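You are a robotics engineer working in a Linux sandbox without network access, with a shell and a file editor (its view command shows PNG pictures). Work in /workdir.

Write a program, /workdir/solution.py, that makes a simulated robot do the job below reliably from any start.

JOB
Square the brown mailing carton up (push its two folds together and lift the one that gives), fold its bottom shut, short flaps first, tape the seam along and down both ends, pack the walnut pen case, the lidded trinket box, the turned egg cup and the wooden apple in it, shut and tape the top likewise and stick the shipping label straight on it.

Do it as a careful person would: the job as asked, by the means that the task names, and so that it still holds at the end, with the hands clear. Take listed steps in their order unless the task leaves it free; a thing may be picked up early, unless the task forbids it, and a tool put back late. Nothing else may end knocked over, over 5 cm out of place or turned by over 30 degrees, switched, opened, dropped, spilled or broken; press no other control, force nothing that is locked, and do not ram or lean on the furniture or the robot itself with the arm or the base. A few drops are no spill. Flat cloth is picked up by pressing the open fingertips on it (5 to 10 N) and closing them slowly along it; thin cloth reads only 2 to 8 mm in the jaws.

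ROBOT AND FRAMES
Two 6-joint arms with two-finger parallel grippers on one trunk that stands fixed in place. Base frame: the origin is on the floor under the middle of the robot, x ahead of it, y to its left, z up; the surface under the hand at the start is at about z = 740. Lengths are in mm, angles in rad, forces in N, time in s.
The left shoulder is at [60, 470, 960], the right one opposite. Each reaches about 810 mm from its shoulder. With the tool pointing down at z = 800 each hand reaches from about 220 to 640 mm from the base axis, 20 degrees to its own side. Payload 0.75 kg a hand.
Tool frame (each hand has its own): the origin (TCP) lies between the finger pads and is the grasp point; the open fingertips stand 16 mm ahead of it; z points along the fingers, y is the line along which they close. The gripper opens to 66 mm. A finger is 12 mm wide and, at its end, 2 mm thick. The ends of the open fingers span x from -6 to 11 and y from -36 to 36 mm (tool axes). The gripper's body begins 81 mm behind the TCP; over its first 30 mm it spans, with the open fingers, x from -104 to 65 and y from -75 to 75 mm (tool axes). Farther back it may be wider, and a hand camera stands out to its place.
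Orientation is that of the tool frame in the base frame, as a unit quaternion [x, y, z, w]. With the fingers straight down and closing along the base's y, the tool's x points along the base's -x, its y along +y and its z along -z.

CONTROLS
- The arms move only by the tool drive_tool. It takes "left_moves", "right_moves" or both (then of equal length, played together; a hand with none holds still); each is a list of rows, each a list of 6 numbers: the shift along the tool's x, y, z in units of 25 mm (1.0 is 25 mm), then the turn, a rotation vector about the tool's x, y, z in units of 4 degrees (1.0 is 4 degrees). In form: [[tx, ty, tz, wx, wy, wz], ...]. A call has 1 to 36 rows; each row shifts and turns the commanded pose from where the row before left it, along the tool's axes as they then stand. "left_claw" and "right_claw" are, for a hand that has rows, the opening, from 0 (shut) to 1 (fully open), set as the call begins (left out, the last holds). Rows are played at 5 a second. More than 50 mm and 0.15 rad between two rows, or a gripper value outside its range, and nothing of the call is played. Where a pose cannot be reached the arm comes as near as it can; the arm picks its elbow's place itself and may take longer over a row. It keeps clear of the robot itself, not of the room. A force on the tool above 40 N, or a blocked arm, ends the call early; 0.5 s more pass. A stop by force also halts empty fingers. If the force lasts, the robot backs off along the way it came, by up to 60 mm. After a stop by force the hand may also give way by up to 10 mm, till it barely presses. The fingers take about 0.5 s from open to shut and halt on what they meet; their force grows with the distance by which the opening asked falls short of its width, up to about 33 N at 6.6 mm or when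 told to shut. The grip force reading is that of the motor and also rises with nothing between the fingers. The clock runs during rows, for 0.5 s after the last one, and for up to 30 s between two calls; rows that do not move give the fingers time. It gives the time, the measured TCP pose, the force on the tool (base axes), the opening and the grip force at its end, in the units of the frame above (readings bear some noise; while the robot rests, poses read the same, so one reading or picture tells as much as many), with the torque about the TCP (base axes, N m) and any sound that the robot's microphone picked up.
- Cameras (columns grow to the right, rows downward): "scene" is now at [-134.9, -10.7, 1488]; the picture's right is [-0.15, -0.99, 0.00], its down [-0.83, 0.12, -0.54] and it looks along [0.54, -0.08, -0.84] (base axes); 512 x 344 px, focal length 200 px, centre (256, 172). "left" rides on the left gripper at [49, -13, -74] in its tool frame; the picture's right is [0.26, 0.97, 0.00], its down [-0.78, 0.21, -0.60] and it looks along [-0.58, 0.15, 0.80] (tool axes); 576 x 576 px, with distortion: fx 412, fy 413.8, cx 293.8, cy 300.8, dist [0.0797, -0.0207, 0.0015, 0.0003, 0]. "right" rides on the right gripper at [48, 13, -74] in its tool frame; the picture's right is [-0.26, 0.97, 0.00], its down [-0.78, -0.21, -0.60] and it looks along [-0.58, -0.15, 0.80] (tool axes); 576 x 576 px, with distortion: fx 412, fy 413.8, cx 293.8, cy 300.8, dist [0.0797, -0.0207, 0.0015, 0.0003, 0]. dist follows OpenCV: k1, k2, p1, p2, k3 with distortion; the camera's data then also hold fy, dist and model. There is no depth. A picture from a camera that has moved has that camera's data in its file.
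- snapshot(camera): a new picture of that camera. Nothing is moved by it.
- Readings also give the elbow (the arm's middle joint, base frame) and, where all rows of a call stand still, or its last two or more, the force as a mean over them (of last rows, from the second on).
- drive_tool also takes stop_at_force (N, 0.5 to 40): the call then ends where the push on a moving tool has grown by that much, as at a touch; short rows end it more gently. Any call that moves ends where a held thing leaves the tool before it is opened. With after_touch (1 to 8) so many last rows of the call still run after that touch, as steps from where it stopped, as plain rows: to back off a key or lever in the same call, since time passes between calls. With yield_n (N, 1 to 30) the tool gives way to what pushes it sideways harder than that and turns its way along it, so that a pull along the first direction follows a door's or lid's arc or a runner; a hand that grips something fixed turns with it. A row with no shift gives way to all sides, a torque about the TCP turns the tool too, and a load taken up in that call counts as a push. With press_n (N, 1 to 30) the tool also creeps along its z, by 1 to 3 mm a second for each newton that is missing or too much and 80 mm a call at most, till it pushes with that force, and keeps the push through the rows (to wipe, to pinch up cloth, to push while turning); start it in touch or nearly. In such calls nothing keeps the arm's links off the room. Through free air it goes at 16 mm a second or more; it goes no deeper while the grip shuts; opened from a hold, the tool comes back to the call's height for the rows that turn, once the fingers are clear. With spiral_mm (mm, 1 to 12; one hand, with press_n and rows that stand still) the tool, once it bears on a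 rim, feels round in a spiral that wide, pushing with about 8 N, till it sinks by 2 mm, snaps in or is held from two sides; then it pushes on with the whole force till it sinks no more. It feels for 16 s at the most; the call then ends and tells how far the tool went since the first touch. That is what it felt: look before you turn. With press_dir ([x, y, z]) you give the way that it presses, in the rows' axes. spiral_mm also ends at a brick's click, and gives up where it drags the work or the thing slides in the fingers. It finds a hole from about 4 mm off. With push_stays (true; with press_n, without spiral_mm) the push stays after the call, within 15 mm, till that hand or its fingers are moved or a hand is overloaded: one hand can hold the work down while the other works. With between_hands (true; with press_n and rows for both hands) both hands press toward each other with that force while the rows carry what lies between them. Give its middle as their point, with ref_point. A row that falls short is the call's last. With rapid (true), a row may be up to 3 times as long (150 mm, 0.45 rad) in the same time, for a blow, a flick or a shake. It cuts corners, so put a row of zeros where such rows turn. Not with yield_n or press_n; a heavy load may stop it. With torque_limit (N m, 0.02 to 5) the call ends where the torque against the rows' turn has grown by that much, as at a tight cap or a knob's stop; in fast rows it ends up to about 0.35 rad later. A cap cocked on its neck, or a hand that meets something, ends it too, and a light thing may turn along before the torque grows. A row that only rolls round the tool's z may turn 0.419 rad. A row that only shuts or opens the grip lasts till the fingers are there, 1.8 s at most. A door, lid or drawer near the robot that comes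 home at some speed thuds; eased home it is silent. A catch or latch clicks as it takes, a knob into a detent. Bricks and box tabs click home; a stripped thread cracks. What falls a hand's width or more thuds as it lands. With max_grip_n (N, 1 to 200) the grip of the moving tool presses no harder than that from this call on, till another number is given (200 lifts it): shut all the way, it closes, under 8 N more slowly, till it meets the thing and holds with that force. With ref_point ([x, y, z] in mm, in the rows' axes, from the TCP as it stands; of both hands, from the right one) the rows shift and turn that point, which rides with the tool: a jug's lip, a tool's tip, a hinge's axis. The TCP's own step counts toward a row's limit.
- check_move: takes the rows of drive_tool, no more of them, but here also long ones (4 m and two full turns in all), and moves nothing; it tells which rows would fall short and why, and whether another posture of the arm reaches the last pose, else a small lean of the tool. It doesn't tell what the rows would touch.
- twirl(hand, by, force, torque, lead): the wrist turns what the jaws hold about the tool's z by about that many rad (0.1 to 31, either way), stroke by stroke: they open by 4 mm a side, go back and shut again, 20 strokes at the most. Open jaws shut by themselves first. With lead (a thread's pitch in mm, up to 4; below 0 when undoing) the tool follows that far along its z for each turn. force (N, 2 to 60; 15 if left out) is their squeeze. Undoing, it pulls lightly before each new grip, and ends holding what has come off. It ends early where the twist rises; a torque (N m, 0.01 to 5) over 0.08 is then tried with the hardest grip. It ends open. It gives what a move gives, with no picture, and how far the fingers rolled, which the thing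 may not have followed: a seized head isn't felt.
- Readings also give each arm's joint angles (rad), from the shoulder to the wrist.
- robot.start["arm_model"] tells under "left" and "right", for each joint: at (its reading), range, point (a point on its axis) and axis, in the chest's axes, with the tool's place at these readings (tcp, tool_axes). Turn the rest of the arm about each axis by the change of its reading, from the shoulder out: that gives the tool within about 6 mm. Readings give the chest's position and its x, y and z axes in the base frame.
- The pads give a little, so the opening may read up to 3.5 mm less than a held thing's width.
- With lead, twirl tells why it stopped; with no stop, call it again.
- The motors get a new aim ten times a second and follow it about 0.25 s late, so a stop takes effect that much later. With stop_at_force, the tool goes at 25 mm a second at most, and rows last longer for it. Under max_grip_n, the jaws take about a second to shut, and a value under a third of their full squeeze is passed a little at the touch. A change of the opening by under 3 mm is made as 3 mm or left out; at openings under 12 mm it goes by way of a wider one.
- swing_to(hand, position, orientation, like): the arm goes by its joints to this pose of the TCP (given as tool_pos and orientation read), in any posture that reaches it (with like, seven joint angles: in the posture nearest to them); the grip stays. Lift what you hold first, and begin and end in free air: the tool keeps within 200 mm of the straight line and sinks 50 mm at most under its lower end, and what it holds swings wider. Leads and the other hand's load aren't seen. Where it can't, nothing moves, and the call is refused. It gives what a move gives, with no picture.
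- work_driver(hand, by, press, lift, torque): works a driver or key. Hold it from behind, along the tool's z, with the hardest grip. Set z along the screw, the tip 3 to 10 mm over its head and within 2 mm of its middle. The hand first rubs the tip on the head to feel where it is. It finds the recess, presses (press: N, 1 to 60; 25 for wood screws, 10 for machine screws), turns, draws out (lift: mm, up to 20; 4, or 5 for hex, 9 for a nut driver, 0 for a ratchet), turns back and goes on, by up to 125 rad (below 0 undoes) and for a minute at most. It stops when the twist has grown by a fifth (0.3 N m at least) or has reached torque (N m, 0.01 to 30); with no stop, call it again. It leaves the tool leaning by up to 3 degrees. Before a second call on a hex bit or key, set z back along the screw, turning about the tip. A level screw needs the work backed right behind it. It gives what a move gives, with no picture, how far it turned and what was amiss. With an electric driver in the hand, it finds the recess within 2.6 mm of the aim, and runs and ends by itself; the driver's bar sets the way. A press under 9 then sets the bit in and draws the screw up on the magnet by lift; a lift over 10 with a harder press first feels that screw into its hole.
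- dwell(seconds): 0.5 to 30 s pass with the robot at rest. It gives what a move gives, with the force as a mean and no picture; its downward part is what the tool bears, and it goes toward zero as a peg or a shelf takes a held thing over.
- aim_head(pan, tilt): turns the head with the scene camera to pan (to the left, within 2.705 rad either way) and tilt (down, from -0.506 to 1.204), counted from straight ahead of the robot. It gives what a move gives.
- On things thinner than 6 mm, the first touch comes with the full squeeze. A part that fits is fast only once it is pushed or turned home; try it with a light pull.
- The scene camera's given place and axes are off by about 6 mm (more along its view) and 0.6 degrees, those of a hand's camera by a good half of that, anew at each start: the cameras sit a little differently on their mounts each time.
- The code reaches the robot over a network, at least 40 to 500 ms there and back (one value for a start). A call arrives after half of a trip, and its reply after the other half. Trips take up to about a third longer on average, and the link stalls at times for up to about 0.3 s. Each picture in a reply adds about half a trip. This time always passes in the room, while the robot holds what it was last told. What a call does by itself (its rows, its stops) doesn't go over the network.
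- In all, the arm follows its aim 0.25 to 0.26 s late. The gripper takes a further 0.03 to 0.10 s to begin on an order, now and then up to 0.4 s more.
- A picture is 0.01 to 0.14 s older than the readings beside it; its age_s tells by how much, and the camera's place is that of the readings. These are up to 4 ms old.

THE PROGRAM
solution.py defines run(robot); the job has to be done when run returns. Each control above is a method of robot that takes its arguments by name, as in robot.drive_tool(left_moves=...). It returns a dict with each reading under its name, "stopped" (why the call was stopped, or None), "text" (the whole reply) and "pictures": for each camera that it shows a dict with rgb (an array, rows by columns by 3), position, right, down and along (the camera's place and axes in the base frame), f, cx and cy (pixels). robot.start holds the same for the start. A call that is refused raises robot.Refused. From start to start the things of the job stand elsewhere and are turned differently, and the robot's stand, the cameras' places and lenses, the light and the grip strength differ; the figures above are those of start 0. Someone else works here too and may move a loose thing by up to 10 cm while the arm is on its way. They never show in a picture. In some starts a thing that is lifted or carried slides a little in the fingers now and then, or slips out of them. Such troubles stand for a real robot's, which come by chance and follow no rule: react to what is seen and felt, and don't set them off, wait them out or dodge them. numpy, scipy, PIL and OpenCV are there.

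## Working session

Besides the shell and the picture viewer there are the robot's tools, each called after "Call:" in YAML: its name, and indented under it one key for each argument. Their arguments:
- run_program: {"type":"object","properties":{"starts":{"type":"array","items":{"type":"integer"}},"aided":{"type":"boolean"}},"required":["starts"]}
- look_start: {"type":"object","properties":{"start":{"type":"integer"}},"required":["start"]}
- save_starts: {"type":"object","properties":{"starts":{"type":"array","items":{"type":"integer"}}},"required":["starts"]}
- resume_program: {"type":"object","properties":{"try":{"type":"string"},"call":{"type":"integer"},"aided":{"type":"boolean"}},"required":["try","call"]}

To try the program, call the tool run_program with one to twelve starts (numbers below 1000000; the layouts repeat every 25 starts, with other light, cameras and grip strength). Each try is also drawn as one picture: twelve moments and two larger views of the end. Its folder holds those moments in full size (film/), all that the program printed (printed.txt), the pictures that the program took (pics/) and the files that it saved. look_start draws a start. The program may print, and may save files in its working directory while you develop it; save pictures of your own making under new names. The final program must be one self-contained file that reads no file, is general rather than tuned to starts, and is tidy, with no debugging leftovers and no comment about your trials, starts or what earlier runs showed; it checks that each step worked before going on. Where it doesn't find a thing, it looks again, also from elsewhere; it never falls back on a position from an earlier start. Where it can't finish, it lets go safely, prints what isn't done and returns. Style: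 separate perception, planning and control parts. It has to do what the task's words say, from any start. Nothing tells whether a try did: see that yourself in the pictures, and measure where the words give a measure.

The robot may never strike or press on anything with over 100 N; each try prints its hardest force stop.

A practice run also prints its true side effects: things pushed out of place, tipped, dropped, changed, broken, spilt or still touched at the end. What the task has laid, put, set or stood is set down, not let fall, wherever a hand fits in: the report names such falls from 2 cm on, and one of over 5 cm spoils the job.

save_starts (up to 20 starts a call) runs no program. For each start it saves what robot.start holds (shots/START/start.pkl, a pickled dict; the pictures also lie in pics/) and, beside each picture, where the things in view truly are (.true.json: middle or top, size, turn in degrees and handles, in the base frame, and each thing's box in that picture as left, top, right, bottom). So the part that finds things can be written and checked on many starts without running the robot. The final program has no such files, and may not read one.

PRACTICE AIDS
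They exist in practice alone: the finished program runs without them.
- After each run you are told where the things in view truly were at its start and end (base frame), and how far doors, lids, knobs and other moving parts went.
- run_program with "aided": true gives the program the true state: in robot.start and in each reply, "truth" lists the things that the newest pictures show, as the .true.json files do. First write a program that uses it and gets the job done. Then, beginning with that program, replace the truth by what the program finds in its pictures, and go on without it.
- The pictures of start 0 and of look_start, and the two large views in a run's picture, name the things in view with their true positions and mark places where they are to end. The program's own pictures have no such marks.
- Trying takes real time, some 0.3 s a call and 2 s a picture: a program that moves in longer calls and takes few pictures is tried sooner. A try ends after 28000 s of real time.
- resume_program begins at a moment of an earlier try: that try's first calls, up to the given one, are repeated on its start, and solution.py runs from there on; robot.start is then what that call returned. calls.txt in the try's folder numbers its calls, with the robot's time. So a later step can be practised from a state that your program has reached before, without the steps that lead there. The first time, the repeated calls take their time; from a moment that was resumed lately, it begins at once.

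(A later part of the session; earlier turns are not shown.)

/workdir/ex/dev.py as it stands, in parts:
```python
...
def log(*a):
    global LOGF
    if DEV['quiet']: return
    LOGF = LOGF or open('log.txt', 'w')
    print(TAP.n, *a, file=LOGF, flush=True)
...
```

Call:
run_program:
  starts: [4,5,17]
  aided: true

```text
start 4: the program ran to its end; ended at 493 s after 270 calls; force stops 0; side effects: order carton back bottom is still touched; order carton front bottom is still touched; picture: runs/052_start4/film.png
truly, at the start (base frame, mm): brown mailing carton middle [405.0, -150.0, 742.0], turned -90.0 degrees; walnut pen case middle [667.0, -227.0, 753.0], turned -71.0 degrees; brown mailing carton inside top [360.0, -150.0, 813.0], turned -90.0 degrees; lidded trinket box middle [514.0, 12.0, 761.0], turned -66.0 degrees; turned egg cup middle [420.0, 12.0, 761.0], turned 89.0 degrees; wooden apple middle [360.0, 170.0, 760.0], turned -154.0 degrees; shipping label middle [598.0, 80.0, 815.0], turned -90.0 degrees; brown mailing carton front bottom flap middle [319.0, -150.0, 742.0], turned to 0.0 degrees (shut 90.0, open 0.0); brown mailing carton back bottom flap middle [319.0, -290.0, 751.0], turned to 0.0 degrees (shut 90.0, open 0.0); brown mailing carton back wall middle [405.0, -290.0, 751.0], turned to 178.0 degrees (shut 90.0, open 0.0); brown mailing carton left bottom flap middle [323.0, -115.0, 748.0], turned to 0.0 degrees (shut 90.0, open 0.0); brown mailing carton left wall middle [405.0, -115.0, 748.0], turned to 2.0 degrees (shut 90.0, open 0.0); brown mailing carton front top flap middle [491.0, -150.0, 742.0], turned to 0.0 degrees (shut 90.0, open 0.0); brown mailing carton back top flap middle [491.0, -290.0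, 751.0], turned to 0.0 degrees (shut 90.0, open 0.0); brown mailing carton left top flap middle [487.0, -115.0, 748.0], turned to 0.0 degrees (shut 90.0, open 0.0); red tape gun middle [434.0, -526.0, 769.0], turned 10.0 degrees
truly, at the end (base frame, mm): brown mailing carton middle [290.0, -127.0, 862.0], turned -44.0 degrees; walnut pen case middle [667.0, -227.0, 753.0], turned -71.0 degrees; brown mailing carton inside top [340.0, -75.0, 907.0], turned -44.0 degrees; lidded trinket box middle [552.0, -442.0, 761.0], turned 161.0 degrees; turned egg cup middle [426.0, -601.0, 761.0], turned -16.0 degrees; wooden apple middle [293.0, -480.0, 760.0], turned -109.0 degrees; shipping label middle [598.0, 80.0, 815.0], turned -90.0 degrees; brown mailing carton left bottom flap middle [288.0, -26.0, 908.0], turned to 89.8 degrees (shut 90.0, open 0.0); brown mailing carton left wall middle [263.0, -1.0, 861.0], turned to 89.8 degrees (shut 90.0, open 0.0); brown mailing carton front bottom flap middle [315.0, -101.0, 913.0], turned to 90.1 degrees (shut 90.0, open 0.0); brown mailing carton back bottom flap middle [365.0, -49.0, 913.0], turned to 90.1 degrees (shut 90.0, open 0.0); brown mailing carton back wall middle [390.0, -24.0, 862.0], turned to 90.2 degrees (shut 90.0, open 0.0); brown mailing carton right bottom flap middle [391.0, -125.0, 910.0], turned to 89.8 degrees (shut 90.0, open 0.0); brown mailing carton left top flap middle [264.0, -2.0, 779.0], turned to -0.0 degrees (shut 90.0, open 0.0); brown mailing carton front top flap middle [291.0, -127.0, 776.0], turned to 1.3 degrees (shut 90.0, open 0.0); brown mailing carton back top flap middle [390.0, -25.0, 776.0], turned to 1.3 degrees (shut 90.0, open 0.0)
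truly, parts that move: brown mailing carton front bottom flap turns from 90 (shut) to 0 (open) degrees: 0 at the start, -2.1 to 90.3 on the way, 90.1 at the end; brown mailing carton back bottom flap turns from 90 (shut) to 0 (open) degrees: 0 at the start, -1.9 to 90.3 on the way, 90.1 at the end; brown mailing carton back wall turns from 90 (shut) to 0 (open) degrees: 178 at the start, 45 to 178 on the way, 90.2 at the end; brown mailing carton left bottom flap turns from 90 (shut) to 0 (open) degrees: 0 at the start, 0 to 97.9 on the way, 89.8 at the end; brown mailing carton left wall turns from 90 (shut) to 0 (open) degrees: 2 at the start, 2 to 135 on the way, 89.8 at the end; brown mailing carton front top flap turns from 90 (shut) to 0 (open) degrees: 0 at the start, -0.1 to 3.2 on the way, 1.3 at the end; brown mailing carton back top flap turns from 90 (shut) to 0 (open) degrees: 0 at the start, 0 to 5 on the way, 1.3 at the end; brown mailing carton left top flap turns from 90 (shut) to 0 (open) degrees: 0 at the start, 0 to 0 on the way, -0 at the end
Trouble with the step 'tape the bottom': there is no room or reach to take the tape gun.
failed at call 270
ended at call 270

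start 5: the program ran to its end; ended at 138 s after 67 calls; force stops 0; side effects: none; picture: runs/052_start5/film.png
truly, at the start (base frame, mm): brown mailing carton middle [401.0, -196.0, 742.0], turned -92.0 degrees; walnut pen case middle [604.0, -166.0, 753.0], turned 149.0 degrees; brown mailing carton inside top [356.0, -195.0, 813.0], turned -92.0 degrees; lidded trinket box middle [313.0, 18.0, 761.0], turned -132.0 degrees; turned egg cup middle [569.0, 111.0, 761.0], turned -31.0 degrees; wooden apple middle [409.0, 2.0, 760.0], turned -87.0 degrees; shipping label middle [560.0, 2.0, 815.0], turned -90.0 degrees; brown mailing carton back wall middle [396.0, -336.0, 751.0], turned to 178.0 degrees (shut 90.0, open 0.0); brown mailing carton back top flap middle [483.0, -338.0, 751.0], turned to 0.0 degrees (shut 90.0, open 0.0); brown mailing carton back bottom flap middle [310.0, -333.0, 751.0], turned to 0.0 degrees (shut 90.0, open 0.0); brown mailing carton left bottom flap middle [319.0, -158.0, 748.0], turned to 0.0 degrees (shut 90.0, open 0.0); brown mailing carton left wall middle [402.0, -161.0, 748.0], turned to 2.0 degrees (shut 90.0, open 0.0); brown mailing carton front top flap middle [487.0, -198.0, 742.0], turned to 0.0 degrees (shut 90.0, open 0.0); label feeder middle [593.0, 3.0, 777.0], turned -90.0 degrees; red tape gun middle [382.0, -587.0, 769.0], turned 12.0 degrees; brown mailing carton front bottom flap middle [314.0, -193.0, 742.0], turned to 0.0 degrees (shut 90.0, open 0.0)
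truly, at the end (base frame, mm): brown mailing carton middle [401.0, -196.0, 742.0], turned -92.0 degrees; walnut pen case middle [604.0, -166.0, 753.0], turned 149.0 degrees; brown mailing carton inside top [356.0, -195.0, 813.0], turned -92.0 degrees; lidded trinket box middle [558.0, -462.0, 761.0], turned 48.0 degrees; turned egg cup middle [569.0, 111.0, 761.0], turned -31.0 degrees; wooden apple middle [409.0, 2.0, 760.0], turned -87.0 degrees; shipping label middle [560.0, 2.0, 815.0], turned -90.0 degrees; red tape gun middle [382.0, -587.0, 769.0], turned 12.0 degrees
truly, parts that move: brown mailing carton back wall turns from 90 (shut) to 0 (open) degrees: 178 at the start, 178 to 178 on the way, 178 at the end; brown mailing carton back top flap turns from 90 (shut) to 0 (open) degrees: 0 at the start, 0 to 0 on the way, 0 at the end; brown mailing carton back bottom flap turns from 90 (shut) to 0 (open) degrees: 0 at the start, 0 to 0 on the way, 0 at the end; brown mailing carton left bottom flap turns from 90 (shut) to 0 (open) degrees: 0 at the start, 0 to 0 on the way, 0 at the end; brown mailing carton left wall turns from 90 (shut) to 0 (open) degrees: 2 at the start, 2 to 2 on the way, 2 at the end; brown mailing carton front top flap turns from 90 (shut) to 0 (open) degrees: 0 at the start, 0 to 0 on the way, 0 at the end; brown mailing carton front bottom flap turns from 90 (shut) to 0 (open) degrees: 0 at the start, 0 to 0 on the way, 0 at the end; brown mailing carton left top flap turns from 90 (shut) to 0 (open) degrees: 0 at the start, 0 to 0 on the way, 0 at the end
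Trouble with the step 'make room': the apple isn't where it was.
failed at call 67
ended at call 67

start 17: the program ran to its end; ended at 319 s after 161 calls; force stops 0; side effects: none; picture: runs/052_start17/film.png
truly, at the start (base frame, mm): brown mailing carton middle [425.0, -132.0, 742.0], turned -93.0 degrees; walnut pen case middle [590.0, -140.0, 753.0], turned 91.0 degrees; brown mailing carton inside top [380.0, -129.0, 813.0], turned -93.0 degrees; lidded trinket box middle [410.0, 57.0, 761.0], turned -61.0 degrees; turned egg cup middle [675.0, -163.0, 761.0], turned -79.0 degrees; wooden apple middle [311.0, 50.0, 760.0], turned -69.0 degrees; shipping label middle [618.0, 109.0, 815.0], turned -107.0 degrees; brown mailing carton back bottom flap middle [330.0, -266.0, 751.0], turned to 0.0 degrees (shut 90.0, open 0.0); brown mailing carton back wall middle [416.0, -272.0, 751.0], turned to 178.0 degrees (shut 90.0, open 0.0); brown mailing carton front bottom flap middle [339.0, -127.0, 742.0], turned to 0.0 degrees (shut 90.0, open 0.0); brown mailing carton left bottom flap middle [345.0, -92.0, 748.0], turned to 0.0 degrees (shut 90.0, open 0.0); brown mailing carton left wall middle [427.0, -97.0, 748.0], turned to 2.0 degrees (shut 90.0, open 0.0); brown mailing carton back top flap middle [502.0, -277.0, 751.0], turned to 0.0 degrees (shut 90.0, open 0.0); brown mailing carton front top flap middle [511.0, -137.0, 742.0], turned to 0.0 degrees (shut 90.0, open 0.0); brown mailing carton left top flap middle [509.0, -102.0, 748.0], turned to 0.0 degrees (shut 90.0, open 0.0)
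truly, at the end (base frame, mm): brown mailing carton middle [420.0, -129.0, 742.0], turned -95.0 degrees; walnut pen case middle [599.0, -397.0, 753.0], turned 36.0 degrees; brown mailing carton inside top [375.0, -125.0, 813.0], turned -95.0 degrees; lidded trinket box middle [277.0, -437.0, 761.0], turned -60.0 degrees; turned egg cup middle [675.0, -163.0, 761.0], turned -79.0 degrees; wooden apple middle [357.0, -481.0, 760.0], turned -54.0 degrees; shipping label middle [618.0, 109.0, 815.0], turned -107.0 degrees; brown mailing carton back wall middle [409.0, -268.0, 751.0], turned to 178.0 degrees (shut 90.0, open 0.0); brown mailing carton left wall middle [422.0, -94.0, 748.0], turned to 2.0 degrees (shut 90.0, open 0.0); brown mailing carton back bottom flap middle [322.0, -261.0, 751.0], turned to 0.0 degrees (shut 90.0, open 0.0); brown mailing carton front bottom flap middle [334.0, -122.0, 742.0], turned to 0.0 degrees (shut 90.0, open 0.0); brown mailing carton back top flap middle [495.0, -275.0, 751.0], turned to 0.0 degrees (shut 90.0, open 0.0); brown mailing carton front top flap middle [506.0, -135.0, 742.0], turned to 0.0 degrees (shut 90.0, open 0.0); brown mailing carton left bottom flap middle [340.0, -87.0, 748.0], turned to 0.0 degrees (shut 90.0, open 0.0); brown mailing carton left top flap middle [505.0, -100.0, 748.0], turned to 0.0 degrees (shut 90.0, open 0.0); red tape gun middle [493.0, -553.0, 769.0], turned 10.0 degrees
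truly, parts that move: brown mailing carton back bottom flap turns from 90 (shut) to 0 (open) degrees: 0 at the start, 0 to 0 on the way, 0 at the end; brown mailing carton back wall turns from 90 (shut) to 0 (open) degrees: 178 at the start, 178 to 178 on the way, 178 at the end; brown mailing carton front bottom flap turns from 90 (shut) to 0 (open) degrees: 0 at the start, 0 to 0 on the way, 0 at the end; brown mailing carton left bottom flap turns from 90 (shut) to 0 (open) degrees: 0 at the start, 0 to 0 on the way, 0 at the end; brown mailing carton left wall turns from 90 (shut) to 0 (open) degrees: 2 at the start, 2 to 2 on the way, 2 at the end; brown mailing carton back top flap turns from 90 (shut) to 0 (open) degrees: 0 at the start, 0 to 0 on the way, 0 at the end; brown mailing carton front top flap turns from 90 (shut) to 0 (open) degrees: 0 at the start, 0 to 0 on the way, 0 at the end; brown mailing carton left top flap turns from 90 (shut) to 0 (open) degrees: 0 at the start, 0 to 0 on the way, 0 at the end
Trouble with the step 'make room': the table doesn't come clear.
failed at call 161
ended at call 161
```

```bash
cd /workdir; ls -d runs/05*; cat > tools/lg.sh <<'E'
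#!/bin/sh
# lg.sh run_start from to [all]: log lines between two calls
awk -v a=$2 -v b=$3 '$1>=a && $1<=b' /workdir/runs/$(echo $1 | sed 's/_/_start/')*/log.txt | { if [ -z "$4" ]; then grep -v '^[0-9]* t[0-9]' | grep -v '^[0-9]* snap \(left\|right\)' | grep -v 'SIGHT .* None True'; else grep -- "$4"; fi; } | sed 's/array//g; s/  */ /g' | cut -c1-${W:-200}
E
chmod +x tools/lg.sh; tools/lg.sh 052_4 30 999 | grep -v 'WAY\|snap scene'; echo; tools/lg.sh 052_5 30 999 | grep -v 'snap'; echo;  tools/lg.sh 052_17 30 999 | grep -v 'snap'
```

```text
runs/050_start4
runs/051_start4
runs/052_start17
runs/052_start4
runs/052_start5
39 CALMISS [0.3, 0.3, 0.3, 0.2, 0.5, 0.2, 0.4, 0.5, 0.4, 0.3, 0.2, 0.3, 0.2, 0.4, 0.4, 0.3, 1.9, 0.3]
41 CAL [ 413.7 -148.6 740. ] -89.28985536264813 W [8.7 1.3 0. ] 0.7101446373518652 [ 0.8 -0.4 4.8] [[252.0, -680.0], [892.0, -680.0], [892.0, 200.0], [252.0, 200.0]] 2.9s
41 CAL left [-0.8 0.2 -0.3 0.3 0.1 2.4] [ 2.4 -0.2 -10. ]
41 CAL right [ 0.7 0.5 -0.7 -1. -2.3 -1.2] [-1.5 -0.9 2.9]
43 STEP 1 make room t93
46 TRACK make_room:2512<do:2538 [ 415.3 -219.2 745.9] yaw -89.8 lean 2.0 [0. 0. 0. 0.] err [ 1.3 -0.7 -0.3] spread 0.0 yaw -0.5 0.2s
47 WORKPLACE (([ 415. , -149.3, 740. ]), np.float64(-89.75227071125599), ['trinket box', 'apple', 'egg cup']) 1.6s
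47 MOVING [('right', 5, ([521.7, 13.7]), 30), ('right', 21, ([ 560., -440.]), 30)] 0.3s
49 SIGHT trinket box right True [521.8 14.7] 0 err [ 1.1 -0.1] 0.0 age 0 0.0s
49 MOVING [('right', 4, ([521.8, 14.7]), 30), ('right', 21, ([ 560., -440.]), 30)] 0.3s
64 MOVING [('right', 15, ([369.7, 172.7]), 40), ('right', 14, ([ 300., -480.]), 40)] 0.1s
67 SIGHT apple right True [366.7 173. ] 0 err [2. 2.2] 0.0 age 0 0.0s
67 MOVING [('right', 16, ([366.7, 173. ]), 40), ('right', 14, ([ 300., -480.]), 40)] 0.1s
81 MOVING [('right', 15, ([515. , 11.8]), 20), ('right', 17, ([ 440., -600.]), 20)] 0.1s
84 SIGHT egg cup right True [427.7 13.8] 0 err [1. 0.2] 0.0 age 0 0.0s
84 MOVING [('right', 24, ([427.7, 13.8]), 10), ('right', 17, ([ 440., -600.]), 10)] 0.0s
108 TRACK make_room:2512<do:2538 [ 415.2 -219.4 745.9] yaw -89.7 lean 2.0 [0. 0. 0. 0.] err [ 1.1 -0.9 -0.3] spread 0.0 yaw -0.4 0.2s
109 WORKPLACE (([ 414.9, -149.4, 740. ]), np.float64(-89.72310055875622), []) 0.4s
109 STEP 2 square the carton up t228
112 TRACK square_up:2209<do:2538 [ 415.2 -219.4 745.9] yaw -89.7 lean 2.0 [0. 0. 0. 0.] err [ 1.2 -0.9 -0.3] spread 0.0 yaw -0.4 0.2s
117 TRACK open_out:2151<square_up:2210 [ 414.5 -218. 745.9] yaw -89.5 lean 2.0 [0. 0. 0. 0.] err [-0.1 0.6 -0.4] spread 0.6 yaw -0.3 0.2s
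149 TRACK overfold:2203<square_up:2215 [ 423. -129.6 813.3] yaw -88.4 lean 92.3 [0. 0. 0. 0.] err [ 1.6 0.2 -0.3] spread 0.0 yaw -0.1 0.2s
149 STEP 3 stand it bottom up t309
152 TRACK stand_up:2232<do:2538 [ 423. -129.6 813.3] yaw -88.4 lean 92.3 [0. 0. 0. 0.] err [ 1.5 0.1 -0.3] spread 0.0 yaw -0.1 0.2s
171 TRACK stand_up:2247<do:2538 [358.5 -67.9 861.8] yaw -47.0 lean 86.6 [0. 0. 0. 0.] err [1.1 0.3 0.8] spread 0.0 yaw 0.3 0.2s
171 STEP 4 fold the bottom shut t345
174 TRACK fold_flaps:2311<do:2538 [358.7 -67.7 861.8] yaw -47.2 lean 86.8 [2. 0. 2. 0.] err [1.2 0.6 0.8] spread 0.0 yaw 0.1 0.2s
205 TRACK fold_flaps:2320<do:2538 [356.6 -67.1 861.8] yaw -46.7 lean 86.8 [ 2. 98. 2. 98.] err [3.4 1.3 0.8] spread 2.4 yaw -0.4 0.1s
220 TRACK fold_flaps:2331<do:2538 [353.5 -66.9 861.8] yaw -45.9 lean 86.0 [ 2. 88. 62. 88.] err [0.3 1. 0.8] spread 2.9 yaw 0.4 0.1s
243 TRACK fold_flaps:2341<do:2538 [357.8 -70.1 861.8] yaw -45.4 lean 90.7 [50. 88. 38. 88.] err [1.5 0.2 0.8] spread 0.5 yaw -0.1 0.2s
257 STEP 5 tape the bottom t478
259 TRACK hold_shut:2351<tape:2524 [350.1 -74.7 861.8] yaw -43.0 lean 90.1 [50. 88. 48. 88.] err [ 1.3 -0. 0.8] spread 0.7 yaw 0.3 0.2s
270 PRINT Trouble with the step 'tape the bottom': there is no room or reach to take the tape gun.
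270 at do:2538 > tape:2525 > take_gun:2022 > taking_gun:1394 > way:1250
270 PRINT failed at call 270
270 at do:2538 > tape:2525 > take_gun:2022 > taking_gun:1394 > way:1250
270 PRINT ended at call 270

39 CALMISS [0.2, 0.6, 0.4, 0.3, 0.3, 0.3, 0.3, 0.5, 0.4, 0.6, 0.3, 0.5, 0.4, 0.8, 0.4, 0.2, 0.2]
41 CAL [ 397.9 -196. 740. ] -91.20834462654967 W [-3.8 -0. 0. ] 0.79165537345033 [ 1.2 1.5 -0.5] [[196.0, -728.0], [892.0, -728.0], [892.0, 144.0], [196.0, 144.0]] 2.9s
41 CAL left [ 0.3 0.4 -0.4 -1.2 1.5 -1. ] [-0.8 -1.9 -0.8]
41 CAL right [ 1.5 0.1 0. -3.8 0.1 0.8] [ 1.2 -0.1 -1.9]
43 STEP 1 make room t87
46 TRACK make_room:2512<do:2538 [ 396.6 -266. 745.9] yaw -91.4 lean 2.0 [0. 0. 0. 0.] err [ 0.3 -0. -0.3] spread 0.0 yaw -0.1 0.2s
47 WORKPLACE (([ 370., -200., 740.]), np.float64(-91.35060109291369), ['trinket box', 'apple', 'pen case']) 1.9s
47 MOVING [('right', 0, ([309.6, 16.5]), 0), ('right', 31, ([ 560., -460.]), 0)] 0.4s
49 SIGHT trinket box right True [306.8 19.7] 0 err [-0.1 3. ] 0.0 age 0 0.0s
49 MOVING [('right', 0, ([306.8, 19.7]), 30), ('right', 14, ([ 560., -460.]), 30)] 0.4s
62 MOVING [('right', 47, ([305.1, 16.3]), 0), ('right', 20, ([ 240., -520.]), 0)] 0.0s
65 SIGHT apple right False [305.1 16.3] 0 0.0s
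67 PRINT Trouble with the step 'make room': the apple isn't where it was.
67 at do:2538 > make_room:2517 > clear:2079 > <genexpr>:2079 > put_aside:2061 > move_item:1980 > look_closely:1925
67 PRINT failed at call 67
67 at do:2538 > make_room:2517 > clear:2079 > <genexpr>:2079 > put_aside:2061 > move_item:1980 > look_closely:1925
67 PRINT ended at call 67

39 CALMISS [0.5, 0.3, 0.3, 0.5, 0.1, 0.3, 0.3, 0.7, 0.4, 0.3, 0.4, 0.4, 0.2, 0.2, 0.5, 0.3, 0.8]
41 CAL [ 427. -130.8 740. ] -92.77141878840025 W [2.1 1.1 0. ] 0.22858121159974362 [-2.6 1. 8.2] [[244.0, -680.0], [892.0, -680.0], [892.0, 200.0], [244.0, 200.0]] 2.9s
41 CAL left [-2.4 -0.4 0.2 4.9 1.6 -1. ] [-0.5 -2.7 -2.7]
41 CAL right [-0.1 0.5 -0.7 0.9 0.1 1.6] [ 1.7 4.7 -3.8]
43 STEP 1 make room t91
46 TRACK make_room:2512<do:2538 [ 423.4 -200.8 745.9] yaw -93.4 lean 2.0 [0. 0. 0. 0.] err [ 0.6 -0.2 -0.3] spread 0.0 yaw -0.6 0.2s
47 WORKPLACE (([ 418., -125., 740.]), np.float64(-93.37109783806824), ['trinket box', 'apple', 'pen case']) 2.1s
47 MOVING [('right', 21, ([412.5, 58.6]), 20), ('right', 25, ([ 280., -440.]), 20)] 0.1s
49 SIGHT trinket box right True [409.4 58. ] 0 err [-1.8 -0.1] 0.0 age 0 0.0s
49 MOVING [('right', 12, ([409.4, 58. ]), 10), ('right', 16, ([ 280., -440.]), 10)] 0.0s
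71 MOVING [('right', 31, ([314.8, 50.8]), 0), ('right', 22, ([ 360., -480.]), 0)] 0.0s
74 SIGHT apple right True [312.2 51.8] 0 err [-0.1 1.1] 0.0 age 0 0.0s
74 MOVING [('right', 32, ([312.2, 51.8]), 0), ('right', 22, ([ 360., -480.]), 0)] 0.0s
93 MOVING [('right', 7, ([ 587.1, -137.9]), 20), ('right', 24, ([ 600., -400.]), 20)] 0.1s
96 SIGHT pen case right True [ 592.2 -143.3] -89 err [ 0.2 -5.1] -0.2 age 0 0.1s
96 MOVING [('right', 10, ([ 592.2, -143.3]), 10), ('right', 19, ([ 600., -400.]), 10)] 0.1s
113 WAY slide the carton room 60 cost 0 right
126 TRACK make_room:2512<do:2538 [ 421.2 -199.8 745.9] yaw -93.7 lean 2.0 [0. 0. 0. 0.] err [ 0.8 -0.2 -0.3] spread 0.0 yaw 0.0 0.2s
127 WORKPLACE (([ 418., -125., 740.]), np.float64(-93.72311786406931), []) 0.4s
127 WAY slide the carton room 60 cost 0 right
139 TRACK make_room:2512<do:2538 [ 418.8 -197.6 745.9] yaw -94.2 lean 2.0 [0. 0. 0. 0.] err [ 0.8 -0.1 -0.3] spread 0.0 yaw -0.4 0.2s
140 WORKPLACE (([ 418., -125., 740.]), np.float64(-94.15492520175962), []) 0.4s
140 WAY slide the carton room 60 cost 0 right
152 TRACK make_room:2512<do:2538 [ 417.3 -197.3 745.9] yaw -94.4 lean 2.0 [0. 0. 0. 0.] err [ 0.7 0.2 -0.3] spread 0.0 yaw -0.7 0.2s
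153 WORKPLACE (([ 418., -125., 740.]), np.float64(-94.44339096259743), []) 0.4s
153 WAY slide the carton room 60 cost 0 right
161 PRINT Trouble with the step 'make room': the table doesn't come clear.
161 at do:2538 > make_room:2520
161 PRINT failed at call 161
161 at do:2538 > make_room:2520
161 PRINT ended at call 161
```

```bash
cd /workdir && wc -l src/* && ls tools ex runs | head -150
```

```text
   117 src/10_geometry.py
   110 src/20_arm.py
   167 src/25_things.py
   202 src/30_camera.py
   116 src/32_calibration.py
   139 src/34_finding.py
    88 src/40_paths.py
   173 src/42_routes.py
   121 src/44_poses.py
   332 src/46_planner.py
   226 src/50_control.py
   150 src/60_cell.py
   182 src/62_handling.py
   236 src/64_carton.py
   115 src/66_taping.py
    79 src/70_job.py
  2553 total
ex:
dev.py
dev_old.py
e1.py
e10.py
e11.py
e12.py
e13.py
e14.py
e15.py
e16.py
e17.py
e18.py
e19.py
e2.py
e20.py
e21.py
e22.py
e23.py
e24.py
e25.py
e3.py
e4.py
e5.py
e6.py
e7.py
e8.py
e9.py
kin.py
lib0.py
vis.py

runs:
002_start1
004_start4
005_start19
005_start2
005_start44
006_start4
007_start4
008_start4
009_start4
010_start4
011_start4
012_start4
013_start4
014_start4
015_start4
016_start4
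017_start4
018_start4
019_start4
020_start4
021_start4
022_start4
023_start4
024_start4
025_start4
026_start4
027_start4
028_start4
029_start4
030_start4
031_start4
032_start4
033_start4
034_start4
035_start4
036_start4
037_start4
038_start4
039_start4
040_start4
041_start4
042_start4
043_start4
044_start4
045_start4
046_start4
047_start4
048_start4
049_start4
050_start4
051_start4
052_start17
052_start4
052_start5

tools:
build.sh
ed.py
go.sh
guns.py
last.sh
lay.py
lg.sh
mock.py
mock_more.py
mockall.sh
mont.py
off.py
rp.py
slots.py
tc.py
tv.py
views.py
vm.py
why.py
```

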